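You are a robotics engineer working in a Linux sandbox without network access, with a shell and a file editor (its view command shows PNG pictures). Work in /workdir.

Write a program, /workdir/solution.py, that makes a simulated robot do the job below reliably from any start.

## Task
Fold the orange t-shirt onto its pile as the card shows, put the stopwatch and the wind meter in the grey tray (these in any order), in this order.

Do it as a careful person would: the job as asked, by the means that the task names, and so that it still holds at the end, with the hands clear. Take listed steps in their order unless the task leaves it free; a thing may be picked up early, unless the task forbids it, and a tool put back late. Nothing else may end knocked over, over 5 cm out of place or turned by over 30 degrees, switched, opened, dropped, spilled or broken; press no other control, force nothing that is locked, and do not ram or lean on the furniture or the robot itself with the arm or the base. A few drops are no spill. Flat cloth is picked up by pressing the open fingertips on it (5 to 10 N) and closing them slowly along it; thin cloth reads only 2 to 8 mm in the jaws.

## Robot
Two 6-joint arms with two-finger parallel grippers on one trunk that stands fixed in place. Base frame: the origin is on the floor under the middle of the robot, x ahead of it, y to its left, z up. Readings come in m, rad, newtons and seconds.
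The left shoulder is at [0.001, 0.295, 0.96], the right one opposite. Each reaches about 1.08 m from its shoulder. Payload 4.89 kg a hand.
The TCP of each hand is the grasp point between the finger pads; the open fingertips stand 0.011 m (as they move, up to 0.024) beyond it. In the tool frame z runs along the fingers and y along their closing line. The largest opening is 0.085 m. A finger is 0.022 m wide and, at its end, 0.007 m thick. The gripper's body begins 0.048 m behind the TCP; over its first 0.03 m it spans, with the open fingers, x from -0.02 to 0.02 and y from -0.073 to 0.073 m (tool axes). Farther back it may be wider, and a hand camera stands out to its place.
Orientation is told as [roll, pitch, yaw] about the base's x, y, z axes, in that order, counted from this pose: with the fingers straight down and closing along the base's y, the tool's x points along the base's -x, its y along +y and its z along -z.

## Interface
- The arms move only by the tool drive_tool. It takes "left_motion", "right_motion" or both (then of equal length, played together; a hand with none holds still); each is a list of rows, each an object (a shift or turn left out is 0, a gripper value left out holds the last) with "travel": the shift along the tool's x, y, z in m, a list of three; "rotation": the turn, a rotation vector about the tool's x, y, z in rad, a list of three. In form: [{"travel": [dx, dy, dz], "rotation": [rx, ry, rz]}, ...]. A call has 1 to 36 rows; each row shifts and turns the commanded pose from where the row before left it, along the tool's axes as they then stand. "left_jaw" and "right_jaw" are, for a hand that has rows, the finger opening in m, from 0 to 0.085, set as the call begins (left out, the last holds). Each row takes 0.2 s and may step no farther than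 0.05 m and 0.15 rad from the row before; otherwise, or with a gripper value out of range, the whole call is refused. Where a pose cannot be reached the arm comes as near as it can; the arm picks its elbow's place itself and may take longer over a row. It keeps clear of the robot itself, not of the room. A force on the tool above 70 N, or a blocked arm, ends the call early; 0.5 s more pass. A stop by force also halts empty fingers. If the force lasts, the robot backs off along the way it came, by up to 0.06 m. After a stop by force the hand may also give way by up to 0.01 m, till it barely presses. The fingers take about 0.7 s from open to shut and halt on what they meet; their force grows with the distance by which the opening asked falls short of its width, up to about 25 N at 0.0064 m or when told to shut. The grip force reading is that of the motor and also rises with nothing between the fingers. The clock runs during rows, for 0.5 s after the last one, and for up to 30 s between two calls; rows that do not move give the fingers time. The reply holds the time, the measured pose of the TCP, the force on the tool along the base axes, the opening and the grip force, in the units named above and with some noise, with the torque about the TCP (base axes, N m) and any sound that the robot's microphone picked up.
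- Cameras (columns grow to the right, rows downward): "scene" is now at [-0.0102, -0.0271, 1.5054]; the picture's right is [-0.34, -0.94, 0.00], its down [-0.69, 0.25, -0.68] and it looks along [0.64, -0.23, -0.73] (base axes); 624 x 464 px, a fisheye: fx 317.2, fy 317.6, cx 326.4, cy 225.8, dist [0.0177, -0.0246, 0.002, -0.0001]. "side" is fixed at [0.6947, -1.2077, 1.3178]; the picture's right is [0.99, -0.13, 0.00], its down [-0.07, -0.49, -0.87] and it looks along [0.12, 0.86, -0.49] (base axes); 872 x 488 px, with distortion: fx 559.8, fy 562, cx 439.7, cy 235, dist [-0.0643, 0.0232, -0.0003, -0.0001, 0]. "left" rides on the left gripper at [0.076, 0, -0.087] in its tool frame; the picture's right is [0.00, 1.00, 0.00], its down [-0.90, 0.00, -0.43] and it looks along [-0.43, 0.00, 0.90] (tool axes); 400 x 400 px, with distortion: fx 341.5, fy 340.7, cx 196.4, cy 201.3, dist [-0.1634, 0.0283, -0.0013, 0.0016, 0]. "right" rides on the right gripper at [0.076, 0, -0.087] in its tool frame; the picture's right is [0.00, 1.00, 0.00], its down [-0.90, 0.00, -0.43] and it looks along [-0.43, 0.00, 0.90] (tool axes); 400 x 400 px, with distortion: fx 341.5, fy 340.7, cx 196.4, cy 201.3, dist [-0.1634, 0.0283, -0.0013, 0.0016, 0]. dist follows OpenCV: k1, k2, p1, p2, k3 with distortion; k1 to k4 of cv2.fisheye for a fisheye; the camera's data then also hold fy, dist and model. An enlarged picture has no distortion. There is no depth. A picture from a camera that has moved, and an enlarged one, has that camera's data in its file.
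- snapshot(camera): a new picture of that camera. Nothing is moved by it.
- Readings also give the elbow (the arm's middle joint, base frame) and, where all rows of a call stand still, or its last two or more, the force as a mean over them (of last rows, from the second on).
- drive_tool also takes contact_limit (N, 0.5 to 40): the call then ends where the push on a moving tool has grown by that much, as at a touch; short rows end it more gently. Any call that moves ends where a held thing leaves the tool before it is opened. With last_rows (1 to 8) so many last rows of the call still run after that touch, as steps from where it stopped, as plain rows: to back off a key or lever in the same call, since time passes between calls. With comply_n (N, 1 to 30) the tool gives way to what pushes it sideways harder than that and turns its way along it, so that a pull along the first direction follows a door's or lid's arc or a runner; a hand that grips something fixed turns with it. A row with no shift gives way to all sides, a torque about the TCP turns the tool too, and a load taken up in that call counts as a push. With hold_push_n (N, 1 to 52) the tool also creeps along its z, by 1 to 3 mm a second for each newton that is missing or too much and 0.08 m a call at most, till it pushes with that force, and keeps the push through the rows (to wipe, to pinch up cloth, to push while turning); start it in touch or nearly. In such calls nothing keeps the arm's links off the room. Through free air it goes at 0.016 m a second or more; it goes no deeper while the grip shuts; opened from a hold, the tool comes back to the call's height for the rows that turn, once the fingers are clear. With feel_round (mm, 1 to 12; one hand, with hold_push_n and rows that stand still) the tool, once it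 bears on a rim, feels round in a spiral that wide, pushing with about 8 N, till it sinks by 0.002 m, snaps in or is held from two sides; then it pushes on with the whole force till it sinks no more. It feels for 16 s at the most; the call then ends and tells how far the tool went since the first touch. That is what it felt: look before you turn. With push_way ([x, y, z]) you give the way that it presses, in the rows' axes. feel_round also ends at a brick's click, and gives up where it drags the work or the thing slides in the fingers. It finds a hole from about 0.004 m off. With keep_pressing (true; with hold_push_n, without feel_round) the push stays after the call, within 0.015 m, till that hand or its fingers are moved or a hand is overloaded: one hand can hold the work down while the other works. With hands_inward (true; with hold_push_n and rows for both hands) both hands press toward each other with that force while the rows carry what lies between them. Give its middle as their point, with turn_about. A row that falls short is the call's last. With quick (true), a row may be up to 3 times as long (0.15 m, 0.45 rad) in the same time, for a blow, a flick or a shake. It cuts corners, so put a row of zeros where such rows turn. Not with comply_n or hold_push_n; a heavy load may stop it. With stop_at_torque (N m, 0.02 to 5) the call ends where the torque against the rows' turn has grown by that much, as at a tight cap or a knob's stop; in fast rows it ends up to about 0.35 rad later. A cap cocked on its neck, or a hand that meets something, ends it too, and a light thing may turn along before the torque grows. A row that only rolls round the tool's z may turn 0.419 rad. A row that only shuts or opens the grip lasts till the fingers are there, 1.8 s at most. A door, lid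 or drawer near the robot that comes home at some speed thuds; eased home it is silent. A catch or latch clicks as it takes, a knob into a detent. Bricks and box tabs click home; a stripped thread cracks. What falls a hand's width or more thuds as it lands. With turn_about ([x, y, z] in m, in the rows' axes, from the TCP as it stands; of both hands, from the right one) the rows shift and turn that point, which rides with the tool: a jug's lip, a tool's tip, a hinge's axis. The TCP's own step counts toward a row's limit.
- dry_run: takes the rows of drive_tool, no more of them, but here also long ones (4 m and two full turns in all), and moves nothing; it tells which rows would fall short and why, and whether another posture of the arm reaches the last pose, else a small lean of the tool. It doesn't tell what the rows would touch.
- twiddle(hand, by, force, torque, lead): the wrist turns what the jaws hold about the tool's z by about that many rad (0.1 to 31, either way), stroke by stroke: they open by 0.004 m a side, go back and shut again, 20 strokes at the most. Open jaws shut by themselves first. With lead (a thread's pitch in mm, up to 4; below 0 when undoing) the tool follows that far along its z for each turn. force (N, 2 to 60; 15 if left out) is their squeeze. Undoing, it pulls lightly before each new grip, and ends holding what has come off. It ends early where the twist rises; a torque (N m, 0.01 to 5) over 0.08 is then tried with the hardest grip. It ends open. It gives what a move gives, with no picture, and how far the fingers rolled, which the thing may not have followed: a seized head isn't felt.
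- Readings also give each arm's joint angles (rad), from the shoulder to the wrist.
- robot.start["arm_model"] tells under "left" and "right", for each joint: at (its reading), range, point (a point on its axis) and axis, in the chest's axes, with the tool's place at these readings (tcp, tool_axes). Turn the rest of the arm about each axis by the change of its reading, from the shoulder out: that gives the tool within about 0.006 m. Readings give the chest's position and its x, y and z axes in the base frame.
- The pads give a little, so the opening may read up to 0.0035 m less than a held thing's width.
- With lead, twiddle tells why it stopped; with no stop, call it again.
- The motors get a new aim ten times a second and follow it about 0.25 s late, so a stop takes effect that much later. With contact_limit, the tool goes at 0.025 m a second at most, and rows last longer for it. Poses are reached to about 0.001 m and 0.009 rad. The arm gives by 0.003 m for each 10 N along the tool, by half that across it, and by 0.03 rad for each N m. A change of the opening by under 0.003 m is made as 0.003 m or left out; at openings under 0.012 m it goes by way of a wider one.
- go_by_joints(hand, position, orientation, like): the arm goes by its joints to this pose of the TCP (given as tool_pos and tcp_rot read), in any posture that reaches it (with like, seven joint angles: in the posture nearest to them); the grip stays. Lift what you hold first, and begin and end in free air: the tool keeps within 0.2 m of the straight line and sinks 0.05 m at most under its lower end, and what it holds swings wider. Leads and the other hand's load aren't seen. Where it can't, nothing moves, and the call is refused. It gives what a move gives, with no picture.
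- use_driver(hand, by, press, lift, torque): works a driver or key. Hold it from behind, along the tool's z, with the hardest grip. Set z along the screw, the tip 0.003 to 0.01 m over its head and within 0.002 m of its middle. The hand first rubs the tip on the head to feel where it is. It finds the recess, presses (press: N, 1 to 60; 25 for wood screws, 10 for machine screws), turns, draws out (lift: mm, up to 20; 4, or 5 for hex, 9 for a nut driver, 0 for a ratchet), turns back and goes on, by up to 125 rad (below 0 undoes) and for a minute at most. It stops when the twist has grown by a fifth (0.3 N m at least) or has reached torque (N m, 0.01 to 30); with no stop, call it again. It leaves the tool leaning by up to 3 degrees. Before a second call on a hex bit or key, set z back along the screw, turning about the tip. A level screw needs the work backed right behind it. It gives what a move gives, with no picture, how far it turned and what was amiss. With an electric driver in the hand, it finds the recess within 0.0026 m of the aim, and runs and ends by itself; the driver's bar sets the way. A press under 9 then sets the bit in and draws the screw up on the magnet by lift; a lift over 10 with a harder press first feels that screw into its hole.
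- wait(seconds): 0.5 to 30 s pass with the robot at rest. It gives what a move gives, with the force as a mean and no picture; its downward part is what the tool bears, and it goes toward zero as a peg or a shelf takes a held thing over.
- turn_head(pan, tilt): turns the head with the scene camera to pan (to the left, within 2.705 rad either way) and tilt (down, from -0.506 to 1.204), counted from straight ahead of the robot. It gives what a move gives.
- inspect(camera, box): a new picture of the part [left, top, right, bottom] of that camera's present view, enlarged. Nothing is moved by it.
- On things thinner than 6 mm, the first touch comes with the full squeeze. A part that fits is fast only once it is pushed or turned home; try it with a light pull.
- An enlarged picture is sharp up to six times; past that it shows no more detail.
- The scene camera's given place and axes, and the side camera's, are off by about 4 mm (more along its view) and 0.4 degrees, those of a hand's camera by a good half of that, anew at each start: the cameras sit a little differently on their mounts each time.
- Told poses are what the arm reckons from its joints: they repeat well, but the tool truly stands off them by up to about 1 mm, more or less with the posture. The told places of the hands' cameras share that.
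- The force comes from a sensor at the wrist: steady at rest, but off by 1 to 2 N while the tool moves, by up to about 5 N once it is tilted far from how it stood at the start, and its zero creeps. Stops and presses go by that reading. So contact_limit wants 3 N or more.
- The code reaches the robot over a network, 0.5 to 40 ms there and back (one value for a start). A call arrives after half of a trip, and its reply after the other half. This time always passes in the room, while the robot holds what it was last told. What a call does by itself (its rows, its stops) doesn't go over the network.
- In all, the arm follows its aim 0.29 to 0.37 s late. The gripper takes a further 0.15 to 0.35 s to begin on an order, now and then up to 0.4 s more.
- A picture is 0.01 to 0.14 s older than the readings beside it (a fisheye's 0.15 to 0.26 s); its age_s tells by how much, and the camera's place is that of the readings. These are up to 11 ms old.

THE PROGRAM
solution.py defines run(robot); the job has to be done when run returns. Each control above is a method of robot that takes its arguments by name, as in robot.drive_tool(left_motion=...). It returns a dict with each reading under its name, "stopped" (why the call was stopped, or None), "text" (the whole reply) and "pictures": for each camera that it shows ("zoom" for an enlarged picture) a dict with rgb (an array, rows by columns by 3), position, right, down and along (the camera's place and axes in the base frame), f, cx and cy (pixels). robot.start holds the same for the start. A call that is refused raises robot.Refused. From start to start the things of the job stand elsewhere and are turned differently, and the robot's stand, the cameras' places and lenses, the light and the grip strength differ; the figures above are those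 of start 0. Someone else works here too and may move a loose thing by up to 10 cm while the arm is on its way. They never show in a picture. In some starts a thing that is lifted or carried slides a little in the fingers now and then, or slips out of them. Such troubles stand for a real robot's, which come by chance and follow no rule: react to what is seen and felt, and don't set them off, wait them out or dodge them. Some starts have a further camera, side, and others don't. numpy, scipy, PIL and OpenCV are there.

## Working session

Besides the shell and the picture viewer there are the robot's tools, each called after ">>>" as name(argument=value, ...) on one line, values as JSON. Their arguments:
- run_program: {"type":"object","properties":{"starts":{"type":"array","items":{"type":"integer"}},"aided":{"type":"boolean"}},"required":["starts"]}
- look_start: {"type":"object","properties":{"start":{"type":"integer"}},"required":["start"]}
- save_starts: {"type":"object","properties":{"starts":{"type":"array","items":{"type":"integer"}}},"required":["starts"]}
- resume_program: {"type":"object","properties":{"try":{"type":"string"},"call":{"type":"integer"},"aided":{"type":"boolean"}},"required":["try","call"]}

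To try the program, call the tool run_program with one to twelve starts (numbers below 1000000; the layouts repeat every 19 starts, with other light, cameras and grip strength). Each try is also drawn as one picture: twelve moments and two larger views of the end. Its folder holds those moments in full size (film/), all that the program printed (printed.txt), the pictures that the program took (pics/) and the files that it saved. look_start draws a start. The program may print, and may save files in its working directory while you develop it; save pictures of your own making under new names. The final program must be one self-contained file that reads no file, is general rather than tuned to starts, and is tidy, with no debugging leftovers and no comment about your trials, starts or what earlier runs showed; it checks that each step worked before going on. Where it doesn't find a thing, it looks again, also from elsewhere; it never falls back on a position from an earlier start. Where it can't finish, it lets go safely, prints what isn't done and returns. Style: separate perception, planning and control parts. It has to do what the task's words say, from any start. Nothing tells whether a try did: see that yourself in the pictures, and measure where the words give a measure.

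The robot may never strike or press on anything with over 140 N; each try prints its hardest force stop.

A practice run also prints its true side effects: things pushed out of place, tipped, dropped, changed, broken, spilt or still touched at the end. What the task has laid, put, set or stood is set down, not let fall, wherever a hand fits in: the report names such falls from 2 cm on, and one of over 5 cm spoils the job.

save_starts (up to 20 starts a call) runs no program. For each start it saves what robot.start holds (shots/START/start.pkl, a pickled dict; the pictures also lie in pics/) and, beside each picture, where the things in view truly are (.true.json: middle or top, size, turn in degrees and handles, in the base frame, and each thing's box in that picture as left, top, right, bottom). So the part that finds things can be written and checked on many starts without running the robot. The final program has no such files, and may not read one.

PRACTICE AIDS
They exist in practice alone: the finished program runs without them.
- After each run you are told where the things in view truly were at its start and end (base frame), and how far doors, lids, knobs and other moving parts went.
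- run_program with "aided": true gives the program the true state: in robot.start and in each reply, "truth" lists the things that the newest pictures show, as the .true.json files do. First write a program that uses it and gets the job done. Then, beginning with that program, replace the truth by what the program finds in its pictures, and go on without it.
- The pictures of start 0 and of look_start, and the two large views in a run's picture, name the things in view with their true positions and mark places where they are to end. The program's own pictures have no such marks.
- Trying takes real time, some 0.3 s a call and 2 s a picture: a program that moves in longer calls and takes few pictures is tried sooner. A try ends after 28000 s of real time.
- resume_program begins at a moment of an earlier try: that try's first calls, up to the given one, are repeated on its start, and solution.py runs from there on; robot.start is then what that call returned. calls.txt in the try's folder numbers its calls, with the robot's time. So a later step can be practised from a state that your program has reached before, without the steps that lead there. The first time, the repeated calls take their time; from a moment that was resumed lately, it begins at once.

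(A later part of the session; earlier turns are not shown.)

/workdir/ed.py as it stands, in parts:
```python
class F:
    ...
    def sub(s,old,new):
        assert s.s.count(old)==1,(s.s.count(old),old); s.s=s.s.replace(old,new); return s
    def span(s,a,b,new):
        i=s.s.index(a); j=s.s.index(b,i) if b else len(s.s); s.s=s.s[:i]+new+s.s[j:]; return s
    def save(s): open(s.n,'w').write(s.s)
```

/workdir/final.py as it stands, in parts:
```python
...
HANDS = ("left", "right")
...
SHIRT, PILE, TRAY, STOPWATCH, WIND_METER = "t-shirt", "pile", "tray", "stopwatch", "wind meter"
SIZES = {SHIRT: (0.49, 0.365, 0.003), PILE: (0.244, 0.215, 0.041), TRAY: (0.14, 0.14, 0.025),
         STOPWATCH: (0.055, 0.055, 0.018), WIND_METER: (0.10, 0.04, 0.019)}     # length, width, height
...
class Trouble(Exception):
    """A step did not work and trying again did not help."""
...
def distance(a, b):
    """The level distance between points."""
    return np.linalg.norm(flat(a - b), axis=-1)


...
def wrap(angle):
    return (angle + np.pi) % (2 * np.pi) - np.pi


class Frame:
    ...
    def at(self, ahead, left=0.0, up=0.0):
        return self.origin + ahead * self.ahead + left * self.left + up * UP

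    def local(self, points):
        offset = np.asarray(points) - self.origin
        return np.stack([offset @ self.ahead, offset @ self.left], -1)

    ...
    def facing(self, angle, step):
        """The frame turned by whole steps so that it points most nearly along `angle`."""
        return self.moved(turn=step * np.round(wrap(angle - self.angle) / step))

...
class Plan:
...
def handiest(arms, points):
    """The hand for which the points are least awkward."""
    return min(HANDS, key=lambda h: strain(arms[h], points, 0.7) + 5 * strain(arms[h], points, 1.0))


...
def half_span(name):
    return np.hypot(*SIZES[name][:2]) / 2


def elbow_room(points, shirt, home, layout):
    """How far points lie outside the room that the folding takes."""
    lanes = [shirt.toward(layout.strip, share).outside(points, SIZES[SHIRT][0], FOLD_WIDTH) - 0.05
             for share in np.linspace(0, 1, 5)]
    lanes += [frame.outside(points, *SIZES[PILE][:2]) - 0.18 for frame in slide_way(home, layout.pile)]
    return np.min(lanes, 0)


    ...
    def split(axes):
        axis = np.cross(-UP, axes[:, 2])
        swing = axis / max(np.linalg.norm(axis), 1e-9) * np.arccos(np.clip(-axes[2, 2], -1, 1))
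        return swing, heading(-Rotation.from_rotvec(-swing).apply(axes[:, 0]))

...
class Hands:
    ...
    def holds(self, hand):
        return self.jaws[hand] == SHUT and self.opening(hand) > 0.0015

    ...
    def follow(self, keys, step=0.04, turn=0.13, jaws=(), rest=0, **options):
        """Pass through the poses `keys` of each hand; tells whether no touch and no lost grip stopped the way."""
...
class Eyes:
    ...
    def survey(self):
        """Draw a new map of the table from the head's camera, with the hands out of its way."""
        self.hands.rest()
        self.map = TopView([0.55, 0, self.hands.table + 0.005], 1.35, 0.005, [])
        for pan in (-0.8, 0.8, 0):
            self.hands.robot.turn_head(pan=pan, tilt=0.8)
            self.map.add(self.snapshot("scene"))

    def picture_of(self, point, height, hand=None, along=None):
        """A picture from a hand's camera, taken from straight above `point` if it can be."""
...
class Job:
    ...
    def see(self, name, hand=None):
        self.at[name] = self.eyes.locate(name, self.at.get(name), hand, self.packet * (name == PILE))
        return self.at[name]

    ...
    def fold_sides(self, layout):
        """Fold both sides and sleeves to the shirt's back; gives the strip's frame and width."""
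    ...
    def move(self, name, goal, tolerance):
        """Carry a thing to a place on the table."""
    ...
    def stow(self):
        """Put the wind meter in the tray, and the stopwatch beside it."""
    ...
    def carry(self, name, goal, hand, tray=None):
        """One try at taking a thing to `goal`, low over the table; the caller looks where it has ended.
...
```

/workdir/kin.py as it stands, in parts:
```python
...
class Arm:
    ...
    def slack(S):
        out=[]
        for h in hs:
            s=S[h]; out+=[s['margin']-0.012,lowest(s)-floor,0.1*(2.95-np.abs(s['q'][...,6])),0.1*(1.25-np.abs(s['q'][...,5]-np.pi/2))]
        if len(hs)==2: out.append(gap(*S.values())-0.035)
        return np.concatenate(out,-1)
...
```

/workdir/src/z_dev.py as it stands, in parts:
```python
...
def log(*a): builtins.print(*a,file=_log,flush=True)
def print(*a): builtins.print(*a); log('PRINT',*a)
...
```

```bash
cd /workdir && cat src/z_dev.py mk.sh ed.py; cat mock4.py; ls runs
```

```text
import builtins, time, sys, traceback, pickle
_log=open('log.txt','w'); _t0=time.time(); _n=[0]; _J=[]; _T={}; _U=[]; _P=[]
def log(*a): builtins.print(*a,file=_log,flush=True)
def print(*a): builtins.print(*a); log('PRINT',*a)
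def fu(F):
    if F is None: return None
    if not _U: return [*F.origin[:2].round(3).tolist(),round(np.degrees(F.angle))]
    return [*_U[0].local(F.origin).round(3).tolist(),round(np.degrees(wrap(F.angle-_U[0].angle)))]
def _truth(r):
    N={'folded orange t-shirt':PILE,'open day tray':TRAY,'stopwatch':STOPWATCH,'wind meter':WIND_METER}; _T.clear()
    for t in r.get('truth') or []:
        if 'centre' not in t: continue
        if t['name'] in N:
            n=N[t['name']]
            if n==PILE and t['centre'][2]<0.76: n='low'
            _T[n]=Frame(t['centre'],np.radians(t['yaw']+90))
        elif t['name']=='orange t-shirt': _T['cloth']=t
def _wrap():
    g=globals(); d=Hands.drive
    def drive(s,rows,jaws,**o):
        r=d(s,rows,jaws,**o); l=s.readings; f=sys._getframe(1); names=[]
        while f and len(names)<3:
            if f.f_code.co_name not in('follow','drive','w'): names.append(f.f_code.co_name)
            f=f.f_back
        log('<'.join(names[:2]),'t=%.1f r=%.0f'%(l['time_s'],time.time()-_t0),*['|%s %s F%s op %.4f g %.0f'%(h[0],np.round(l[h+'_tool_pos'],3).tolist(),l[h+'_force'],l[h+'_opening'],l[h+'_grasp_force']) for h in rows],[(k,str(v)[:130]) for k,v in l.items() if 'short' in k or 'sound' in k or (k=='stopped' and v)] or '')
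        return r
    Hands.drive=drive
    def after(obj,name,fn):
        o=obj[name] if isinstance(obj,dict) else getattr(obj,name)
        def w(*a,**k):
            t=time.process_time(); r=o(*a,**k)
            try: fn(r,a,time.process_time()-t)
            except Exception: log(traceback.format_exc())
            return r
        if isinstance(obj,dict): obj[name]=w
        else: setattr(obj,name,w)
    def save(v,tag,mark=None):
        _n[0]+=1; im=(v.rgb*220).clip(0,255).astype('u1')[...,::-1].copy()
        if mark is not None:
            F,L,W=mark; i,j=v.cells(np.array([F.at(a*L/2,b*W/2) for a,b in((-1,-1),(-1,1),(1,1),(1,0),(1.3,0),(1,0),(1,-1))])); cv2.polylines(im,[np.stack([j,i],-1).astype('i4')],True,(255,0,0),1)
        cv2.imwrite('m_%02d_%s.png'%(_n[0],tag.replace(' ','')),im)
    def found(r,a,t):
        n,v=a
        if n==SHIRT and r and not _U: _U.append(r.moved(-0.854))
        e=''
        if r and n in _T:
            T=_T[n]; q=r.facing(T.angle,{TRAY:np.pi/2,WIND_METER:np.pi}.get(n,2*np.pi)); e='err %s %.0f'%((1000*(q.origin-T.origin)[:2]).round(),np.degrees(wrap(q.angle-T.angle)))
            if n==PILE: e+=' top %s low %s'%(fu(T),fu(_T.get('low')))
        log('FOUND',n,fu(r),e,'m_%02d'%(_n[0]+1)); save(v,n,r and (r,*SIZES[n][:2]))
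        if n==PILE: cloth()
    def cloth():
        if 'cloth' in _T and PILE in _T and _T['cloth']['top_z']>0.79:
            t=_T['cloth']; P=_T[PILE]; log('TRUE  top %.3f'%(t['top_z']-0.781),(1000*P.local(t['centre'])).round(),[[*(1000*P.local(c)).round().astype(int).tolist(),round(1000*(c[2]-0.781))] for c in t['own_corners']+[t['neck']]])
    def measured(r,a,t): log('FOLD ',fu(r[0]),'L %.3f W %.3f out %.3f'%r[1:],'m_%02d'%(_n[0]+1)); save(a[0],'fold',r[:3]); cloth()
    after(g,'find',found); after(g,'measure_fold',measured)
    after(g,'glimpse',lambda r,a,t:log('GLIMPSE',a[0],r if r is None else fu(Frame(r,0))[:2],'cpu %.1f'%t))
    def inhand(r,a,t): log('INHAND %.4f'%r,'true %.4f'%a[2].local(_T[a[1]].origin)[0] if a[1] in _T else '','m_%02d'%(_n[0]+1)); save(a[0],'hand',(a[2],*SIZES[a[1]][:2]))
    after(g,'place_in_hand',inhand)
    def gone(r,a,t):
        v,T=a; ins=0.07-np.abs(T.local(v.points)).max(-1); b=(np.abs(ins-0.009)<0.003)&v.seen
        log('GONE',r,'cells',b.sum(),np.percentile(v.rgb[b].max(-1),[10,40,60,90]).round(2) if b.any() else '','true %.3f'%distance(T.origin,_T[TRAY].origin) if TRAY in _T else '','m_%02d'%(_n[0]+1)); save(v,'gone',(T,.14,.14))
    after(g,'tray_has_gone',gone)
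    for n in('plan_pressing','plan_carry','plan_halving','plan_sides_in'):
        after(g,n,lambda p,a,t,n=n:log('plan',n,'cost %.2f slack %.3f'%(p.cost,p.slack),p.flips,p.first,'cpu %.1f'%t))
    after(g,'choose_layout',lambda L,a,t:log('LAYOUT',fu(L.strip),L.side,L.hem_hand,fu(L.pile),L.edges,'cpu %.0f'%t))
    def spot(r,a,t):
        log('SPOT ',fu(r)); v=copy.copy(a[0]); v.rgb=v.rgb*np.where(a[1][...,None],[0.7,1,0.7],np.where(a[2][...,None],[0.7,0.7,1],1)); save(v,'map',r and (r,2*a[4],2*a[4]))
    after(g,'free_spot',spot)
    after(g,'plan_push',lambda p,a,t:log('PUSH  wall %.1f off %.3f to'%a[2:4],fu(a[4][-1]),'slack %.3f'%p.slack))
    after(Hands,'touch_table',lambda r,a,t:log('TABLE %.4f'%a[0].table))
    after(Eyes,'snapshot',lambda r,a,t:_P.append(r))
_wrap()
class _R:
    def __init__(s,r): s.r=r
    def __getattr__(s,n): return getattr(s.r,n)
    def snapshot(s,camera):
        r=s.r.snapshot(camera=camera); _truth(r); return r
_run=run
def run(robot):
    try: _run(_R(robot))
    except Exception: log(traceback.format_exc()); builtins.print('CRASH')
    pickle.dump(_P,open('pics.pkl','wb')); log('END')
cd /workdir; cat src/a_geom.py src/b_see.py src/c_plan.py src/d_ctrl.py src/e_job.py > final.py
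if [ "$1" = final ]; then cp final.py solution.py; else cat final.py src/z_dev.py $1 > solution.py; fi
class F:
    def __init__(s,n): s.n='/workdir/src/'+n+'.py'; s.s=open(s.n).read()
    def sub(s,old,new):
        assert s.s.count(old)==1,(s.s.count(old),old); s.s=s.s.replace(old,new); return s
    def span(s,a,b,new):
        i=s.s.index(a); j=s.s.index(b,i) if b else len(s.s); s.s=s.s[:i]+new+s.s[j:]; return s
    def save(s): open(s.n,'w').write(s.s)
"""crude world with drawn pictures, to catch program errors and bad paths before a slow run"""
import os; os.environ['OMP_NUM_THREADS']=os.environ['OPENBLAS_NUM_THREADS']='1'
import sys,time; sys.path.insert(0,'/workdir'); from mock import *
k=int(sys.argv[1]); d='/tmp/m/%d'%k; os.system('rm -rf '+d); os.makedirs(d); os.chdir(d)
exec(compile(open('/workdir/solution.py').read(),'solution.py','exec'),globals())
rng=np.random.default_rng(k+int(os.environ.get('SEED',0)))
class M(Mock):
    def __init__(s,k):
        Mock.__init__(s,k); th={t['name']:t for t in s.start['truth'] if 'centre' in t}; t=th['orange t-shirt']; c=np.array(t['own_corners']); hem=(c[0]+c[1])/2; hem[2]=0.74
        s.U=Frame(hem,heading(np.array(t['neck'])-hem)).moved(-0.609); s.w={SHIRT:s.U.moved(0.854),PILE:s.U.moved(0.97,0.408,0.017),TRAY:s.U.moved(0.72,0.33,0.3)}
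        for n,m in(('stopwatch',STOPWATCH),('wind meter',WIND_METER),('open day tray',TRAY)):
            if n in th: s.w[m]=Frame([*th[n]['centre'][:2],0.74],np.radians(th[n]['yaw']+90))
        s.arms={h:Arm(s.start['arm_model'][h],np.array(s.start['chest position'])) for h in HANDS}; s.held={}; s.strip=None; s.pan=0; s.stage=0; s.w0=dict(s.w)
    def pose(s,h): return np.array(s.st[h+'_tool_pos']),Rot.from_euler('xyz',s.st[h+'_tcp_rot']).as_matrix()@R0
    def tipframe(s,h):
        p,R=s.pose(h); t=p+tip_length(s.st[h+'_opening'])*R[:,2]; return Frame(t,heading(left_of(R[:,1])))
    def turn_head(s,pan,tilt): s.pan=pan; s.st['time_s']+=1.5
    def snapshot(s,camera):
        if camera=='scene':
            eye=np.array([-0.01,0,1.505]); al=direction(s.pan)*np.cos(.82)-UP*np.sin(.82); r=-left_of(direction(s.pan)); W,H,f=624,464,317
        else:
            p,R=s.pose(camera); eye=p+R@CAMERA_PLACE; al=R@unit([-.43,0,.9]); r=R[:,1]; W,H,f=400,400,341
        dn=np.cross(al,r); x,y=np.meshgrid((np.arange(W)-W/2)/f,(np.arange(H)-H/2)/f); pic=dict(position=eye,right=r,down=dn,along=al,f=f,cx=W/2,cy=H/2)
        if camera=='scene': a=np.hypot(x,y)+1e-9; q=np.tan(np.minimum(a,1.5))/a; x,y=x*q,y*q; pic.update(model='fisheye',dist=[0,0,0,0])
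        ray=al+x[...,None]*r+y[...,None]*dn; at=lambda z:eye+ray*((0.74+z-eye[2])/np.minimum(ray[...,2:],-1e-3))
        im=np.zeros((H,W,3))+[110,100,90]; u,v=np.moveaxis(s.U.local(at(0)),-1,0); im[(u>.59)&(u<1.35)&(v>-.58)&(v<1.2)]=230; im[(u>1.13)&(u<1.3)|(u>.87)&(u<1.1)&(v>.55)&(v<.95)]=(60,60,120)
        O=(235,120,40); box=lambda F,z,L,W:F.outside(at(z),L,W)==0
        if s.stage==0: im[footprints(at(.003),{SHIRT:s.w[SHIRT]},0)]=O
        if s.stage==1: im[box(s.strip,.007,.49,.198)]=O
        T=s.w[TRAY]; im[box(T,0,.14,.14)|box(T,.025,.14,.14)]=120; im[box(T,.004,.13,.13)&box(T,.025,.13,.13)]=185
        z={n:0 for n in s.w}
        for h,(n,*_) in s.held.items(): z[n]=s.tipframe(h).origin[2]-0.743
        im[box(s.w[WIND_METER],.019+z[WIND_METER],.1,.04)]=(40,170,60); F=s.w[STOPWATCH]; P=at(.018+z[STOPWATCH]); im[distance(P,F.at(.029))<.005]=20; im[distance(P,F.origin)<.0275]=(230,220,30)
        zz=.041+.017*(s.stage==2); im[box(s.w[PILE],zz,.244,.215)|box(s.w[PILE],0,.244,.215)]=O; im[box(s.w[PILE].moved(-.04),zz,.04,.1)]=230
        pic['rgb']=im.astype('u1'); return {'pictures':{camera:pic}}
    def drive_tool(s,**a):
        hs=[h for h in HANDS if h+'_motion' in a]; n=len(a[hs[0]+'_motion']); assert 0<n<=36; st={}; stopped=None; way={}
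        for h in HANDS:
            p,R=s.pose(h); L=[(p,R)]
            for r in a.get(h+'_motion',[STILL_ROW]*n):
                assert np.linalg.norm(r['travel'])<=.05 and np.linalg.norm(r['rotation'])<=.15
                p=p+R@r['travel'];R=R@Rot.from_rotvec(r['rotation']).as_matrix()
                if 'contact_limit' in a and h in hs and not stopped:
                    low=(p+tip_length(s.st[h+'_opening'])*R[:,2])[2]-tip_sag(R,s.st[h+'_opening'])-(s.held[h][3] if h in s.held else 0)
                    if low<0.7395: stopped='stopped in row 1: touch'; L.append((p+(0.74-low)*UP,R))
                if not stopped: L.append((p,R))
            way[h]=L+L[-1:]*(n+1-len(L)); st[h]=s.arms[h].solve(*map(np.array,zip(*way[h])))
            w=(min(st[h]['reach'].min(),st[h]['room'].min()+0.02),lowest(st[h]).min(),abs(np.unwrap(st[h]['roll'])).max())
            if h in hs and (w[0]<0.004 or w[1]<0.742 or w[2]>3.02): log('WARN',h,np.round(w,3))
        gp=gap(*st.values()).min()
        if gp<0.025: log('WARN gap %.3f'%gp)
        for h in hs:
            if a.get('hold_push_n',0)>=15 and h not in s.held: F=s.tipframe(h); s.held[h]=(PILE,F.local(s.w[PILE].origin),s.w[PILE].angle-F.angle,0)
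            if not a.get('hold_push_n') and s.held.get(h,[0])[0]==PILE: del s.held[h]
            j=a.get(h+'_jaw'); F=s.tipframe(h)
            if j==0 and not s.st[h+'_grasp_force']:
                s.st[h+'_opening']=0; s.st[h+'_grasp_force']=24
                for m in(STOPWATCH,WIND_METER,TRAY):
                    if abs(np.abs(s.w[m].local(F.origin)).max()-.0675*(m==TRAY))<.012:
                        s.st[h+'_opening']=.003 if m==TRAY else SIZES[m][1]; s.held[h]=(m,F.local(s.w[m].origin),s.w[m].angle-F.angle,.012 if m==TRAY else .003); break
                else:
                    if 'hold_push_n' in a: s.st[h+'_opening']=.0035*(s.stage+1); s.cloth=True
            elif j:
                if s.st[h+'_grasp_force'] and h not in s.held and getattr(s,'cloth',0): s.stage+=1; s.cloth=False
                s.st[h+'_opening']=j; s.st[h+'_grasp_force']=0
                if s.held.get(h,[PILE])[0]!=PILE: del s.held[h]
            p,R=way[h][-1]; s.st[h+'_tool_pos']=p.round(4).tolist();s.st[h+'_tcp_rot']=Rot.from_matrix(R@R0).as_euler('xyz').round(3).tolist()
            if h in s.held:
                m,o,t,_=s.held[h]; F=s.tipframe(h).moved(*o,t); s.w[m]=Frame([*F.origin[:2],.74],F.angle)
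                if m in(STOPWATCH,WIND_METER) and n>8 and rng.random()<float(os.environ.get('SLIP',0)):
                    del s.held[h]; s.st[h+'_opening']=0.; stopped='stopped in row %d (left hand): the held thing left the tool'%n; s.w[m]=s.w[m].moved(*rng.normal(0,.01,2),rng.normal(0,.3))
        s.st['time_s']+=0.5+0.2*n; s.st['stopped']=stopped
        return dict(s.st)
m=M(k); _ps=plan_sides_in; _pp=plan_push; _hp=Hands.push
def plan_sides_in(arms,shirt,strip,*a): m.strip=strip; return _ps(arms,shirt,strip,*a)
def plan_push(arms,hand,wall,offset,way): m.way=way; return _pp(arms,hand,wall,offset,way)
def _push(s,h,p):
    _hp(s,h,p); t=wrap(m.way[-1].angle-m.way[0].angle); m.w[PILE]=m.way[-1].moved(*rng.normal(0,.001+.01*abs(t),2),rng.normal(0,.02+.15*abs(t)))
Hands.push=_push
t0=time.time(); run(m); print('WORLD',k,{n:(fu(m.w0[n]),fu(f)) for n,f in m.w.items() if n!=SHIRT},'t %.0f cpu %.0f'%(m.st['time_s'],time.time()-t0))
002_start0
003_start3
004_start11
004_start13
004_start8
005_start13
006_start13
006_start2
006_start6
006_start8
007_start0
007_start1
007_start10
007_start11
007_start13
007_start17
007_start2
007_start3
007_start4
007_start6
007_start8
007_start9
008_start0
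008_start1
008_start10
008_start11
008_start13
008_start17
008_start2
008_start3
008_start4
008_start6
008_start8
008_start9
009_start0
009_start1
009_start11
009_start13
009_start17
009_start2
009_start4
009_start6
009_start8
010_start0
010_start1
010_start11
010_start13
010_start2
010_start3
010_start4
010_start6
010_start8
011_start0
011_start1
011_start11
011_start13
011_start17
011_start2
011_start3
011_start4
011_start5
012_start0
012_start1
012_start11
012_start13
012_start17
012_start2
012_start3
012_start4
012_start5
012_start6
012_start8
012_start9
013_start0
013_start1
013_start11
013_start13
013_start17
013_start2
013_start3
013_start4
013_start5
013_start6
013_start8
013_start9
014_start0
015_start0
015_start1
015_start13
015_start17
015_start2
015_start3
015_start4
015_start5
015_start6
015_start7
015_start8
015_start9
016_start0
016_start1
016_start11
016_start13
016_start17
016_start2
016_start3
016_start4
016_start5
016_start6
016_start8
016_start9
017_start8
018_start19
018_start23
018_start25
018_start27
018_start30
018_start32
018_start35
018_start48
019_start27
020_start27
021_start19
021_start25
021_start30
021_start32
021_start48
021_start54
022_start0
023_start0
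023_start1
023_start11
023_start13
023_start17
023_start2
023_start3
023_start4
023_start5
023_start6
023_start7
023_start8
024_start0
024_start10
024_start12
024_start26
024_start5
024_start6
024_start7
024_start9
025_start3
026_start3
027_start24
027_start28
027_start29
027_start31
027_start33
027_start34
027_start37
027_start44
027_start46
027_start49
027_start51
027_start73
028_start27
028_start30
028_start32
028_start46
028_start49
028_start51
029_start51
030_start51
031_start51
032_start51
033_start51
```

```bash
cd /workdir && cat > /tmp/e1.py <<'EOF'
from ed import F
f=F('c_plan')
f.sub("(SIZES[name][2] + 0.011) for name","(SIZES[name][2] + 0.018) for name")
f.save()
f=F('d_ctrl')
f.sub('''    def lower(self, hand, pose):''','''    def convey(self, hand, way):
        """Take what is held along a way, in short calls so that it keeps its height; tells whether it is still held."""
        return all(self.follow({hand: way[k:k + 7]}, 0.03, rest=1) for k in range(0, len(way), 7)) and self.holds(hand)

    def lower(self, hand, pose):''')
f.sub('''            yield guess.origin
            self.survey()
''','''            yield guess.origin
            self.survey()
            self.picture_of(guess.origin, 0.55)
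''')
f.save()
f=F('e_job')
f.span('''        for name in (TRAY, WIND_METER, STOPWATCH):
            place = self.at[name].origin
''','''    def fold_sides(''','''        slack = dict.fromkeys((TRAY, WIND_METER, STOPWATCH), 0.0)
        for _ in range(15):
            name = next((n for n in slack if elbow_room(self.at[n].origin, *needed) < half_span(n) - slack[n]), None)
            if name is None:
                return
            slack[name], place = 0.025, self.at[name].origin
            hands = [h for h in HANDS if distance(place, self.arms[h].base) < 0.95] or [handiest(self.arms, [place])]
            size, passable = (half_span(name), [TRAY]) if name == TRAY else (half_span(name) + 0.02, self.at)
            spot = self.spot(self.at[name], size, hands, allowed, passable)
            hand = handiest(self.arms, [place, spot.origin])
            if distance(self.see(name, hand).origin, place) > 0.02:
                continue
            if name == TRAY:
                self.homes.setdefault(TRAY, self.at[TRAY])
            self.carry(name, spot, hand)
            self.see(name, hand)
            if name != TRAY and TRAY in self.homes:
                self.see(TRAY, hand)
        raise Trouble(f"the {name} cannot be moved out of the way")

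''')
f.sub('''            self.move(TRAY, self.homes[TRAY], 0.015)
''','''            self.return_tray(self.homes[TRAY])
''')
f.span('''    def move(self, name, goal, tolerance):''','''    def stow(''','''    def return_tray(self, home):
        hand = handiest(self.arms, [self.at[TRAY].origin, home.origin])
        for _ in range(6):
            tray = self.see(TRAY, hand)
            if distance(tray.origin, home.origin) < 0.015 and abs(wrap(tray.facing(home.angle, np.pi / 2).angle - home.angle)) < 0.2:
                return
            self.carry(TRAY, home, hand)
        raise Trouble("the tray does not go back to its place")

''')
f.sub('''        if hands.follow({hand: way}, 0.03, rest=1) and hands.holds(hand):''','''        if hands.convey(hand, way):''')
f.sub('''                hands.follow({hand: way[::-1]}, 0.03)''','''                hands.convey(hand, way[::-1])''')
f.save()
EOF
PYTHONPATH=. python3 /tmp/e1.py && sh mk.sh
for d in runs/02[3-8]_*; do python3 - $d <<'EOF'
import sys,re
d=sys.argv[1]
try: L=open(d+'/log.txt').read().split('\n')
except Exception as e: sys.exit()
pats=[i for i,l in enumerate(L) if l.startswith('pat')]
if not pats: sys.exit()
i=pats[-1]
pre=[l for l in L[:pats[0]] if l.startswith('FOUND pile')][-1]
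post=[l for l in L[i:] if l.startswith('FOLD')][:1]
tr=[l for l in L[i:] if l.startswith('TRUE')][:1]
print(d[5:],pre.split('err')[0][11:],post and post[0][5:-5],tr and tr[0][5:30])
EOF
done
```

```text
027_start24 [0.788, 0.405, 0]   [0.784, 0.41, 0] L 0.242 W 0.206 out 0.008  top 0.033 [-13.   5.] [[
027_start28 [0.791, 0.401, 1]   [0.79, 0.407, 0] L 0.246 W 0.210 out 0.020  top 0.040 [-10.   4.] [[
027_start29 [0.81, 0.402, 0]   [0.806, 0.403, 3] L 0.255 W 0.210 out 0.006  top 0.038 [-17.   4.] [[
027_start31 [0.79, 0.404, 0]   [0.788, 0.405, 0] L 0.249 W 0.207 out 0.004  top 0.036 [-11.  -1.] [[
027_start33 [0.787, 0.405, -2]   [0.782, 0.409, -1] L 0.247 W 0.204 out 0.007  top 0.033 [-13.   3.] [[
027_start34 [0.789, 0.4, 2]   [0.79, 0.402, 0] L 0.252 W 0.203 out 0.007  top 0.037 [-11.   0.] [[
027_start37 [0.82, 0.405, 2]   [0.819, 0.408, -1] L 0.247 W 0.198 out 0.006  top 0.038 [-11.  -4.] [[
027_start44 [0.851, 0.407, 2]   [0.848, 0.401, 3] L 0.247 W 0.202 out 0.006  top 0.035 [-14.  -8.] [[
027_start46 [0.704, 0.216, 83]   [0.694, 0.212, 85] L 0.246 W 0.212 out 0.009  top 0.037 [-16.  10.] [[
027_start49 [0.709, 0.227, 82]   [0.712, 0.225, 91] L 0.256 W 0.212 out 0.012  top 0.033 [-12.  -2.] [[
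027_start51 [0.706, 0.215, 85]   [0.71, 0.211, 87] L 0.253 W 0.217 out 0.006  top 0.036 [-15.  -3.] [[
027_start73 [0.79, 0.405, 0]   [0.787, 0.411, 2] L 0.253 W 0.204 out 0.003  top 0.038 [-18.   7.] [[
028_start27 [0.694, 0.254, 87]   [0.697, 0.248, 85] L 0.253 W 0.211 out 0.009  top 0.037 [-20.  -5.] [[
028_start30 [0.699, 0.216, 86]   [0.694, 0.208, 88] L 0.252 W 0.209 out 0.005  top 0.038 [-21.   5.] [[
028_start32 [0.702, 0.248, 86]   [0.702, 0.237, 83] L 0.247 W 0.218 out 0.004  top 0.037 [-24.  -1.] [[
028_start49 [0.698, 0.224, 87]   [0.699, 0.216, 86] L 0.242 W 0.222 out 0.009  top 0.036 [-19.  -3.] [[
028_start51 [0.698, 0.282, 86]   [0.707, 0.307, 83] L 0.268 W 0.220 out 0.010  top 0.030 [-55.  -6.] [[
```

```bash
cd /workdir && cat > /tmp/e2.py <<'EOF'
from ed import F
f=F('e_job')
f.sub('''        if max(length - SIZES[PILE][0], width - SIZES[PILE][1]) > 0.04 or excess > 0.025:
''','''        overhang = np.abs(pile.local(frame.origin)) + (np.array([length, width]) - SIZES[PILE][:2]) / 2
        if overhang.max() > 0.028 or excess > 0.025:
''')
f.save()
EOF
PYTHONPATH=. python3 /tmp/e2.py && sh mk.sh && export OMP_NUM_THREADS=1 OPENBLAS_NUM_THREADS=1 && (SLIP=0.1 python3 mock4.py 8 & SLIP=0.1 python3 mock4.py 11; wait; SLIP=0.1 python3 mock4.py 13 & SLIP=0.1 python3 mock4.py 3; wait) 2>&1 | tail -20; grep -c WARN /tmp/m/{8,11,13,3}/log.txt; grep -h -A12 Traceback /tmp/m/{8,11,13,3}/log.txt | head -40
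```

```text
WORLD 8 {'pile': ([0.969, 0.408, 1], [0.969, 0.408, 1]), 'tray': ([0.719, 0.355, -4], [0.719, 0.355, -4]), 'stopwatch': ([0.75, -0.25, -1], [0.721, 0.373, 86]), 'wind meter': ([0.705, -0.36, 146], [0.712, 0.326, 176])} t 462 cpu 70
WORLD 11 {'pile': ([0.969, 0.408, 1], [0.966, 0.409, 0]), 'tray': ([0.682, 0.323, 0], [0.682, 0.323, 0]), 'stopwatch': ([0.854, -0.402, 66], [0.682, 0.341, 90]), 'wind meter': ([0.761, -0.364, -92], [0.676, 0.294, 0])} t 492 cpu 76
WORLD 3 {'pile': ([0.969, 0.408, 1], [0.972, 0.406, 1]), 'tray': ([0.708, 0.345, 18], [0.708, 0.345, 18]), 'stopwatch': ([0.833, -0.262, 26], [0.72, 0.309, 108]), 'wind meter': ([0.894, -0.419, -160], [0.694, 0.371, -162])} t 380 cpu 61
WORLD 13 {'pile': ([0.968, 0.408, 1], [0.966, 0.41, 1]), 'tray': ([0.693, 0.312, 2], [0.693, 0.312, 2]), 'stopwatch': ([0.822, -0.234, -20], [0.702, 0.353, -73]), 'wind meter': ([0.883, -0.339, 85], [0.689, 0.283, -178])} t 463 cpu 101
/tmp/m/8/log.txt:0
/tmp/m/11/log.txt:0
/tmp/m/13/log.txt:0
/tmp/m/3/log.txt:0
```

>>> run_program(starts=[100,101,102,103,104,105,106,107,108,109,110,111])

```text
start 100: the program ran to its end; ended at 420 s after 150 calls; force stops 0; side effects: none; picture: runs/034_start100/film.png
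truly, at the start (base frame, m): orange t-shirt middle [0.869, -0.23, 0.742], its own corners (two of the hem, then the upper outer ends) [[0.609, -0.047, 0.742], [0.609, -0.412, 0.743], [0.996, -0.504, 0.743], [0.996, 0.045, 0.743]], the middle of its top edge [1.093, -0.23, 0.742], 100% lying open; stopwatch middle [0.789, -0.478, 0.749], turned 99.0 degrees; grey tray top [0.712, 0.105, 0.744], turned -83.0 degrees; wind meter middle [0.916, -0.598, 0.749], turned 175.0 degrees; open day tray middle [0.712, 0.105, 0.752], turned -83.0 degrees
truly, at the end (base frame, m): orange t-shirt middle [0.951, 0.188, 0.793], its own corners (two of the hem, then the upper outer ends) [[1.05, 0.277, 0.785], [1.029, 0.152, 0.796], [1.006, 0.241, 0.797], [1.016, 0.195, 0.791]], the middle of its top edge [1.079, 0.201, 0.779], 29% lying open; stopwatch middle [0.711, 0.126, 0.753], turned -172.0 degrees; grey tray top [0.716, 0.103, 0.744], turned -83.0 degrees; wind meter middle [0.726, 0.066, 0.753], turned 98.0 degrees; spare receiver pack middle [0.19, -0.67, 0.74], turned 5.0 degrees
truly, parts that move: blue tool box lid turns from 0 (shut) to 100 (open) degrees: -0 at the start, -0 to -0 on the way, -0 at the end

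start 101: the program ran to its end; ended at 414 s after 151 calls; force stops 0; side effects: none; picture: runs/034_start101/film.png
truly, at the start (base frame, m): orange t-shirt middle [0.869, -0.33, 0.742], its own corners (two of the hem, then the upper outer ends) [[0.609, -0.147, 0.742], [0.61, -0.512, 0.743], [0.996, -0.604, 0.743], [0.996, -0.055, 0.743]], the middle of its top edge [1.093, -0.33, 0.742], 100% lying open; stopwatch middle [0.822, -0.599, 0.749], turned -54.0 degrees; grey tray top [0.715, -0.002, 0.744], turned -88.0 degrees; wind meter middle [0.693, -0.597, 0.749], turned 92.0 degrees; open day tray middle [0.715, -0.002, 0.752], turned -88.0 degrees
truly, at the end (base frame, m): orange t-shirt middle [0.951, 0.076, 0.795], its own corners (two of the hem, then the upper outer ends) [[1.031, 0.136, 0.786], [1.027, 0.058, 0.788], [1.004, 0.091, 0.788], [1.014, 0.032, 0.796]], the middle of its top edge [1.083, 0.081, 0.778], 29% lying open; stopwatch middle [0.715, -0.032, 0.753], turned -2.0 degrees; grey tray top [0.718, -0.007, 0.744], turned -88.0 degrees; wind meter middle [0.719, 0.021, 0.753], turned 92.0 degrees; spare receiver pack middle [0.19, -0.77, 0.74], turned 5.0 degrees; spare servo pack middle [0.06, -0.77, 0.74], turned -6.0 degrees
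truly, parts that move: blue tool box lid turns from 0 (shut) to 100 (open) degrees: -0 at the start, -0 to -0 on the way, -0 at the end

start 102: the program ran to its end; ended at 408 s after 150 calls; force stops 0; side effects: none; picture: runs/034_start102/film.png
truly, at the start (base frame, m): orange t-shirt middle [0.869, -0.28, 0.742], its own corners (two of the hem, then the upper outer ends) [[0.609, -0.097, 0.742], [0.61, -0.462, 0.743], [0.996, -0.554, 0.743], [0.996, -0.005, 0.743]], the middle of its top edge [1.093, -0.28, 0.742], 100% lying open; stopwatch middle [0.778, -0.527, 0.749], turned -76.0 degrees; grey tray top [0.729, 0.032, 0.744], turned -112.0 degrees; wind meter middle [0.825, -0.639, 0.749], turned -145.0 degrees; open day tray middle [0.729, 0.032, 0.752], turned -112.0 degrees
truly, at the end (base frame, m): orange t-shirt middle [0.956, 0.131, 0.794], its own corners (two of the hem, then the upper outer ends) [[1.047, 0.167, 0.786], [1.042, 0.118, 0.787], [1.005, 0.188, 0.805], [1.002, 0.127, 0.793]], the middle of its top edge [1.084, 0.132, 0.776], 27% lying open; stopwatch middle [0.725, 0.011, 0.753], turned -17.0 degrees; grey tray top [0.733, 0.037, 0.744], turned -112.0 degrees; wind meter middle [0.745, 0.062, 0.753], turned -112.0 degrees; spare receiver pack middle [0.19, -0.72, 0.74], turned 5.0 degrees
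truly, parts that move: blue tool box lid turns from 0 (shut) to 100 (open) degrees: -0 at the start, -0 to -0 on the way, -0 at the end

start 103: the program ran to its end; ended at 608 s after 234 calls; force stops 0; side effects: none; picture: runs/034_start103/film.png
truly, at the start (base frame, m): orange t-shirt middle [0.706, 0.523, 0.742], its own corners (two of the hem, then the upper outer ends) [[0.394, 0.468, 0.742], [0.652, 0.21, 0.743], [0.99, 0.418, 0.743], [0.602, 0.806, 0.743]], the middle of its top edge [0.865, 0.681, 0.742], 100% lying open; stopwatch middle [0.801, 0.263, 0.749], turned -46.0 degrees; grey tray top [0.351, 0.669, 0.744], turned -49.0 degrees; wind meter middle [0.847, 0.154, 0.749], turned 101.0 degrees; spare servo pack middle [0.445, -0.361, 0.74], turned 39.0 degrees; open day tray middle [0.351, 0.669, 0.752], turned -49.0 degrees; spare receiver pack middle [0.537, -0.269, 0.74], turned 50.0 degrees; folded orange t-shirt middle [0.49, 0.882, 0.771], turned -44.0 degrees; folded orange t-shirt middle [0.493, 0.891, 0.75], turned -46.0 degrees
truly, at the end (base frame, m): orange t-shirt middle [0.485, 0.877, 0.796], its own corners (two of the hem, then the upper outer ends) [[0.512, 0.965, 0.786], [0.583, 0.895, 0.791], [0.503, 0.95, 0.802], [0.522, 0.9, 0.786]], the middle of its top edge [0.57, 0.975, 0.776], 28% lying open; stopwatch middle [0.335, 0.688, 0.753], turned -138.0 degrees; grey tray top [0.352, 0.669, 0.744], turned -49.0 degrees; wind meter middle [0.371, 0.646, 0.753], turned 130.0 degrees
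truly, parts that move: blue tool box lid turns from 0 (shut) to 100 (open) degrees: -0 at the start, -0 to -0 on the way, -0 at the end

start 104: the program ran to its end; ended at 425 s after 152 calls; force stops 0; side effects: none; picture: runs/034_start104/film.png
truly, at the start (base frame, m): orange t-shirt middle [0.869, -0.23, 0.742], its own corners (two of the hem, then the upper outer ends) [[0.609, -0.047, 0.742], [0.609, -0.412, 0.743], [0.996, -0.504, 0.743], [0.996, 0.045, 0.743]], the middle of its top edge [1.093, -0.23, 0.742], 100% lying open; stopwatch middle [0.87, -0.603, 0.749], turned -178.0 degrees; grey tray top [0.737, 0.119, 0.744], turned -91.0 degrees; wind meter middle [0.699, -0.548, 0.749], turned -177.0 degrees; open day tray middle [0.737, 0.119, 0.752], turned -91.0 degrees; folded orange t-shirt middle [0.97, 0.178, 0.771], turned -89.0 degrees; folded orange t-shirt middle [0.978, 0.182, 0.75], turned -91.0 degrees
truly, at the end (base frame, m): orange t-shirt middle [0.958, 0.191, 0.795], its own corners (two of the hem, then the upper outer ends) [[1.022, 0.233, 0.785], [1.024, 0.19, 0.787], [1.016, 0.246, 0.797], [1.011, 0.206, 0.787]], the middle of its top edge [1.091, 0.19, 0.769], 28% lying open; stopwatch middle [0.738, 0.099, 0.753], turned -175.0 degrees; grey tray top [0.737, 0.127, 0.744], turned -90.0 degrees; wind meter middle [0.741, 0.156, 0.753], turned -90.0 degrees; spare receiver pack middle [0.19, -0.67, 0.74], turned 5.0 degrees
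truly, parts that move: blue tool box lid turns from 0 (shut) to 100 (open) degrees: -0 at the start, -0 to -0 on the way, -0 at the end

start 105: the program ran to its end; ended at 546 s after 200 calls; force stops 0; side effects: none; picture: runs/034_start105/film.png
truly, at the start (base frame, m): orange t-shirt middle [0.869, -0.28, 0.742], its own corners (two of the hem, then the upper outer ends) [[0.609, -0.097, 0.742], [0.61, -0.462, 0.743], [0.996, -0.554, 0.743], [0.996, -0.005, 0.743]], the middle of its top edge [1.093, -0.28, 0.742], 100% lying open; stopwatch middle [0.796, -0.565, 0.749], turned -108.0 degrees; grey tray top [0.733, 0.056, 0.744], turned -102.0 degrees; wind meter middle [0.689, -0.679, 0.749], turned -102.0 degrees; open day tray middle [0.733, 0.056, 0.752], turned -102.0 degrees
truly, at the end (base frame, m): orange t-shirt middle [0.956, 0.132, 0.798], its own corners (two of the hem, then the upper outer ends) [[1.03, 0.177, 0.787], [1.018, 0.124, 0.783], [1.018, 0.193, 0.803], [0.997, 0.134, 0.787]], the middle of its top edge [1.082, 0.142, 0.771], 26% lying open; stopwatch middle [0.722, 0.028, 0.753], turned 178.0 degrees; grey tray top [0.732, 0.059, 0.744], turned -102.0 degrees; wind meter middle [0.741, 0.083, 0.753], turned -102.0 degrees; spare receiver pack middle [0.19, -0.72, 0.74], turned 5.0 degrees
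truly, parts that move: blue tool box lid turns from 0 (shut) to 100 (open) degrees: -0 at the start, -0 to -0 on the way, -0 at the end; blue tool box latch turns from 0 (shut) to 80 (open) degrees: -0 at the start, -0 to -0 on the way, -0 at the end
  return _methods._mean(a, axis=axis, dtype=dtype,
  ret = ret.dtype.type(ret / rcount)
solution.py:318: RuntimeWarning: invalid value encountered in cast
  index = np.round((self.points[0, 0] - points)[..., :2] / self.cell).astype(int)

start 106: the program ran to its end; ended at 566 s after 209 calls; force stops 0; side effects: none; picture: runs/034_start106/film.png
truly, at the start (base frame, m): orange t-shirt middle [0.706, 0.523, 0.742], its own corners (two of the hem, then the upper outer ends) [[0.394, 0.468, 0.742], [0.652, 0.21, 0.743], [0.99, 0.418, 0.743], [0.602, 0.806, 0.743]], the middle of its top edge [0.865, 0.681, 0.742], 100% lying open; stopwatch middle [0.982, 0.229, 0.749], turned 21.0 degrees; grey tray top [0.347, 0.62, 0.744], turned -45.0 degrees; wind meter middle [0.889, 0.19, 0.749], turned -137.0 degrees; open day tray middle [0.347, 0.62, 0.752], turned -45.0 degrees; spare receiver pack middle [0.537, -0.269, 0.74], turned 50.0 degrees
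truly, at the end (base frame, m): orange t-shirt middle [0.489, 0.878, 0.794], its own corners (two of the hem, then the upper outer ends) [[0.531, 0.958, 0.785], [0.586, 0.906, 0.79], [0.507, 0.954, 0.798], [0.533, 0.919, 0.787]], the middle of its top edge [0.571, 0.974, 0.77], 28% lying open; stopwatch middle [0.329, 0.638, 0.753], turned 47.0 degrees; grey tray top [0.349, 0.619, 0.744], turned -45.0 degrees; wind meter middle [0.37, 0.597, 0.753], turned 135.0 degrees
truly, parts that move: blue tool box lid turns from 0 (shut) to 100 (open) degrees: -0 at the start, -0 to -0 on the way, -0 at the end; blue tool box latch turns from 0 (shut) to 80 (open) degrees: -0 at the start, -0 to -0 on the way, -0 at the end

start 107: the program ran to its end; ended at 446 s after 171 calls; force stops 0; side effects: none; picture: runs/034_start107/film.png
truly, at the start (base frame, m): orange t-shirt middle [0.869, -0.23, 0.742], its own corners (two of the hem, then the upper outer ends) [[0.609, -0.047, 0.742], [0.609, -0.412, 0.743], [0.996, -0.504, 0.743], [0.996, 0.045, 0.743]], the middle of its top edge [1.093, -0.23, 0.742], 100% lying open; stopwatch middle [0.749, -0.493, 0.749], turned -73.0 degrees; grey tray top [0.703, 0.083, 0.744], turned -87.0 degrees; wind meter middle [0.784, -0.641, 0.749], turned -107.0 degrees; open day tray middle [0.703, 0.083, 0.752], turned -87.0 degrees; folded orange t-shirt middle [0.97, 0.178, 0.771], turned -89.0 degrees; spare receiver pack middle [0.19, -0.67, 0.74], turned 5.0 degrees; folded orange t-shirt middle [0.978, 0.182, 0.75], turned -91.0 degrees
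truly, at the end (base frame, m): orange t-shirt middle [0.955, 0.188, 0.795], its own corners (two of the hem, then the upper outer ends) [[1.017, 0.229, 0.795], [1.041, 0.162, 0.785], [1.004, 0.254, 0.805], [0.998, 0.189, 0.792]], the middle of its top edge [1.085, 0.186, 0.776], 27% lying open; stopwatch middle [0.701, 0.065, 0.753], turned 3.0 degrees; grey tray top [0.703, 0.087, 0.744], turned -87.0 degrees; wind meter middle [0.7, 0.118, 0.753], turned -87.0 degrees; spare receiver pack middle [0.19, -0.67, 0.74], turned 5.0 degrees
truly, parts that move: blue tool box lid turns from 0 (shut) to 100 (open) degrees: -0 at the start, -0 to -0 on the way, -0 at the end

start 108: the program ran to its end; ended at 563 s after 205 calls; force stops 0; side effects: none; picture: runs/034_start108/film.png
truly, at the start (base frame, m): orange t-shirt middle [0.742, 0.487, 0.742], its own corners (two of the hem, then the upper outer ends) [[0.429, 0.433, 0.742], [0.687, 0.175, 0.743], [1.026, 0.383, 0.743], [0.637, 0.771, 0.743]], the middle of its top edge [0.9, 0.646, 0.742], 100% lying open; stopwatch middle [0.875, 0.29, 0.749], turned -65.0 degrees; grey tray top [0.398, 0.585, 0.744], turned -43.0 degrees; wind meter middle [0.992, 0.259, 0.749], turned 40.0 degrees; open day tray middle [0.398, 0.585, 0.752], turned -43.0 degrees; folded orange t-shirt middle [0.525, 0.846, 0.771], turned -44.0 degrees; folded orange t-shirt middle [0.528, 0.856, 0.75], turned -46.0 degrees
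truly, at the end (base frame, m): orange t-shirt middle [0.519, 0.847, 0.794], its own corners (two of the hem, then the upper outer ends) [[0.554, 0.925, 0.786], [0.632, 0.855, 0.786], [0.564, 0.918, 0.789], [0.53, 0.875, 0.786]], the middle of its top edge [0.6, 0.947, 0.769], 29% lying open; stopwatch middle [0.377, 0.607, 0.753], turned -128.0 degrees; grey tray top [0.398, 0.588, 0.744], turned -43.0 degrees; wind meter middle [0.419, 0.57, 0.753], turned -43.0 degrees
truly, parts that move: blue tool box lid turns from 0 (shut) to 100 (open) degrees: -0 at the start, -0 to -0 on the way, -0 at the end

start 109: the program ran to its end; ended at 443 s after 166 calls; force stops 0; side effects: none; picture: runs/034_start109/film.png
truly, at the start (base frame, m): orange t-shirt middle [0.869, -0.23, 0.742], its own corners (two of the hem, then the upper outer ends) [[0.609, -0.047, 0.742], [0.609, -0.412, 0.743], [0.996, -0.504, 0.743], [0.996, 0.045, 0.743]], the middle of its top edge [1.093, -0.23, 0.742], 100% lying open; stopwatch middle [0.761, -0.473, 0.749], turned -109.0 degrees; grey tray top [0.709, 0.106, 0.744], turned -79.0 degrees; wind meter middle [0.9, -0.539, 0.749], turned 96.0 degrees; open day tray middle [0.709, 0.106, 0.752], turned -79.0 degrees; folded orange t-shirt middle [0.97, 0.178, 0.771], turned -89.0 degrees; folded orange t-shirt middle [0.978, 0.182, 0.75], turned -91.0 degrees
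truly, at the end (base frame, m): orange t-shirt middle [0.957, 0.191, 0.795], its own corners (two of the hem, then the upper outer ends) [[1.033, 0.242, 0.784], [1.029, 0.148, 0.789], [1.025, 0.236, 0.799], [1.018, 0.177, 0.783]], the middle of its top edge [1.087, 0.205, 0.769], 29% lying open; stopwatch middle [0.718, 0.077, 0.753], turned -169.0 degrees; grey tray top [0.713, 0.106, 0.744], turned -79.0 degrees; wind meter middle [0.706, 0.135, 0.753], turned 101.0 degrees; spare receiver pack middle [0.19, -0.67, 0.74], turned 5.0 degrees
truly, parts that move: blue tool box lid turns from 0 (shut) to 100 (open) degrees: -0 at the start, -0 to -0 on the way, -0 at the end

start 110: the program ran to its end; ended at 465 s after 175 calls; force stops 0; side effects: none; picture: runs/034_start110/film.png
truly, at the start (base frame, m): orange t-shirt middle [0.869, -0.23, 0.742], its own corners (two of the hem, then the upper outer ends) [[0.609, -0.047, 0.742], [0.609, -0.412, 0.743], [0.996, -0.504, 0.743], [0.996, 0.045, 0.743]], the middle of its top edge [1.093, -0.23, 0.742], 100% lying open; stopwatch middle [0.834, -0.461, 0.749], turned -56.0 degrees; grey tray top [0.74, 0.121, 0.744], turned -95.0 degrees; wind meter middle [0.698, -0.619, 0.749], turned -129.0 degrees; open day tray middle [0.74, 0.121, 0.752], turned -95.0 degrees
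truly, at the end (base frame, m): orange t-shirt middle [0.96, 0.188, 0.796], its own corners (two of the hem, then the upper outer ends) [[1.05, 0.25, 0.786], [1.029, 0.17, 0.787], [1.017, 0.246, 0.796], [0.997, 0.196, 0.786]], the middle of its top edge [1.087, 0.195, 0.769], 27% lying open; stopwatch middle [0.74, 0.093, 0.753], turned 2.0 degrees; grey tray top [0.739, 0.119, 0.744], turned -95.0 degrees; wind meter middle [0.745, 0.148, 0.753], turned -95.0 degrees; spare receiver pack middle [0.19, -0.67, 0.74], turned 5.0 degrees
truly, parts that move: blue tool box lid turns from 0 (shut) to 100 (open) degrees: -0 at the start, -0 to -0 on the way, -0 at the end

start 111: the program ran to its end; ended at 423 s after 152 calls; force stops 0; side effects: none; picture: runs/034_start111/film.png
truly, at the start (base frame, m): orange t-shirt middle [0.869, -0.23, 0.742], its own corners (two of the hem, then the upper outer ends) [[0.609, -0.047, 0.742], [0.609, -0.412, 0.743], [0.996, -0.504, 0.743], [0.996, 0.045, 0.743]], the middle of its top edge [1.093, -0.23, 0.742], 100% lying open; stopwatch middle [0.864, -0.522, 0.749], turned -111.0 degrees; grey tray top [0.734, 0.089, 0.744], turned -94.0 degrees; wind meter middle [0.757, -0.481, 0.749], turned 70.0 degrees; open day tray middle [0.734, 0.089, 0.752], turned -94.0 degrees; folded orange t-shirt middle [0.97, 0.178, 0.771], turned -89.0 degrees
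truly, at the end (base frame, m): orange t-shirt middle [0.957, 0.187, 0.795], its own corners (two of the hem, then the upper outer ends) [[1.066, 0.256, 0.788], [1.056, 0.147, 0.787], [1.004, 0.246, 0.799], [0.999, 0.193, 0.786]], the middle of its top edge [1.082, 0.197, 0.777], 27% lying open; stopwatch middle [0.737, 0.062, 0.753], turned -172.0 degrees; grey tray top [0.734, 0.089, 0.744], turned -93.0 degrees; wind meter middle [0.731, 0.114, 0.753], turned 87.0 degrees; spare receiver pack middle [0.19, -0.67, 0.74], turned 5.0 degrees
truly, parts that move: blue tool box lid turns from 0 (shut) to 100 (open) degrees: -0 at the start, -0 to -0 on the way, -0 at the end
```

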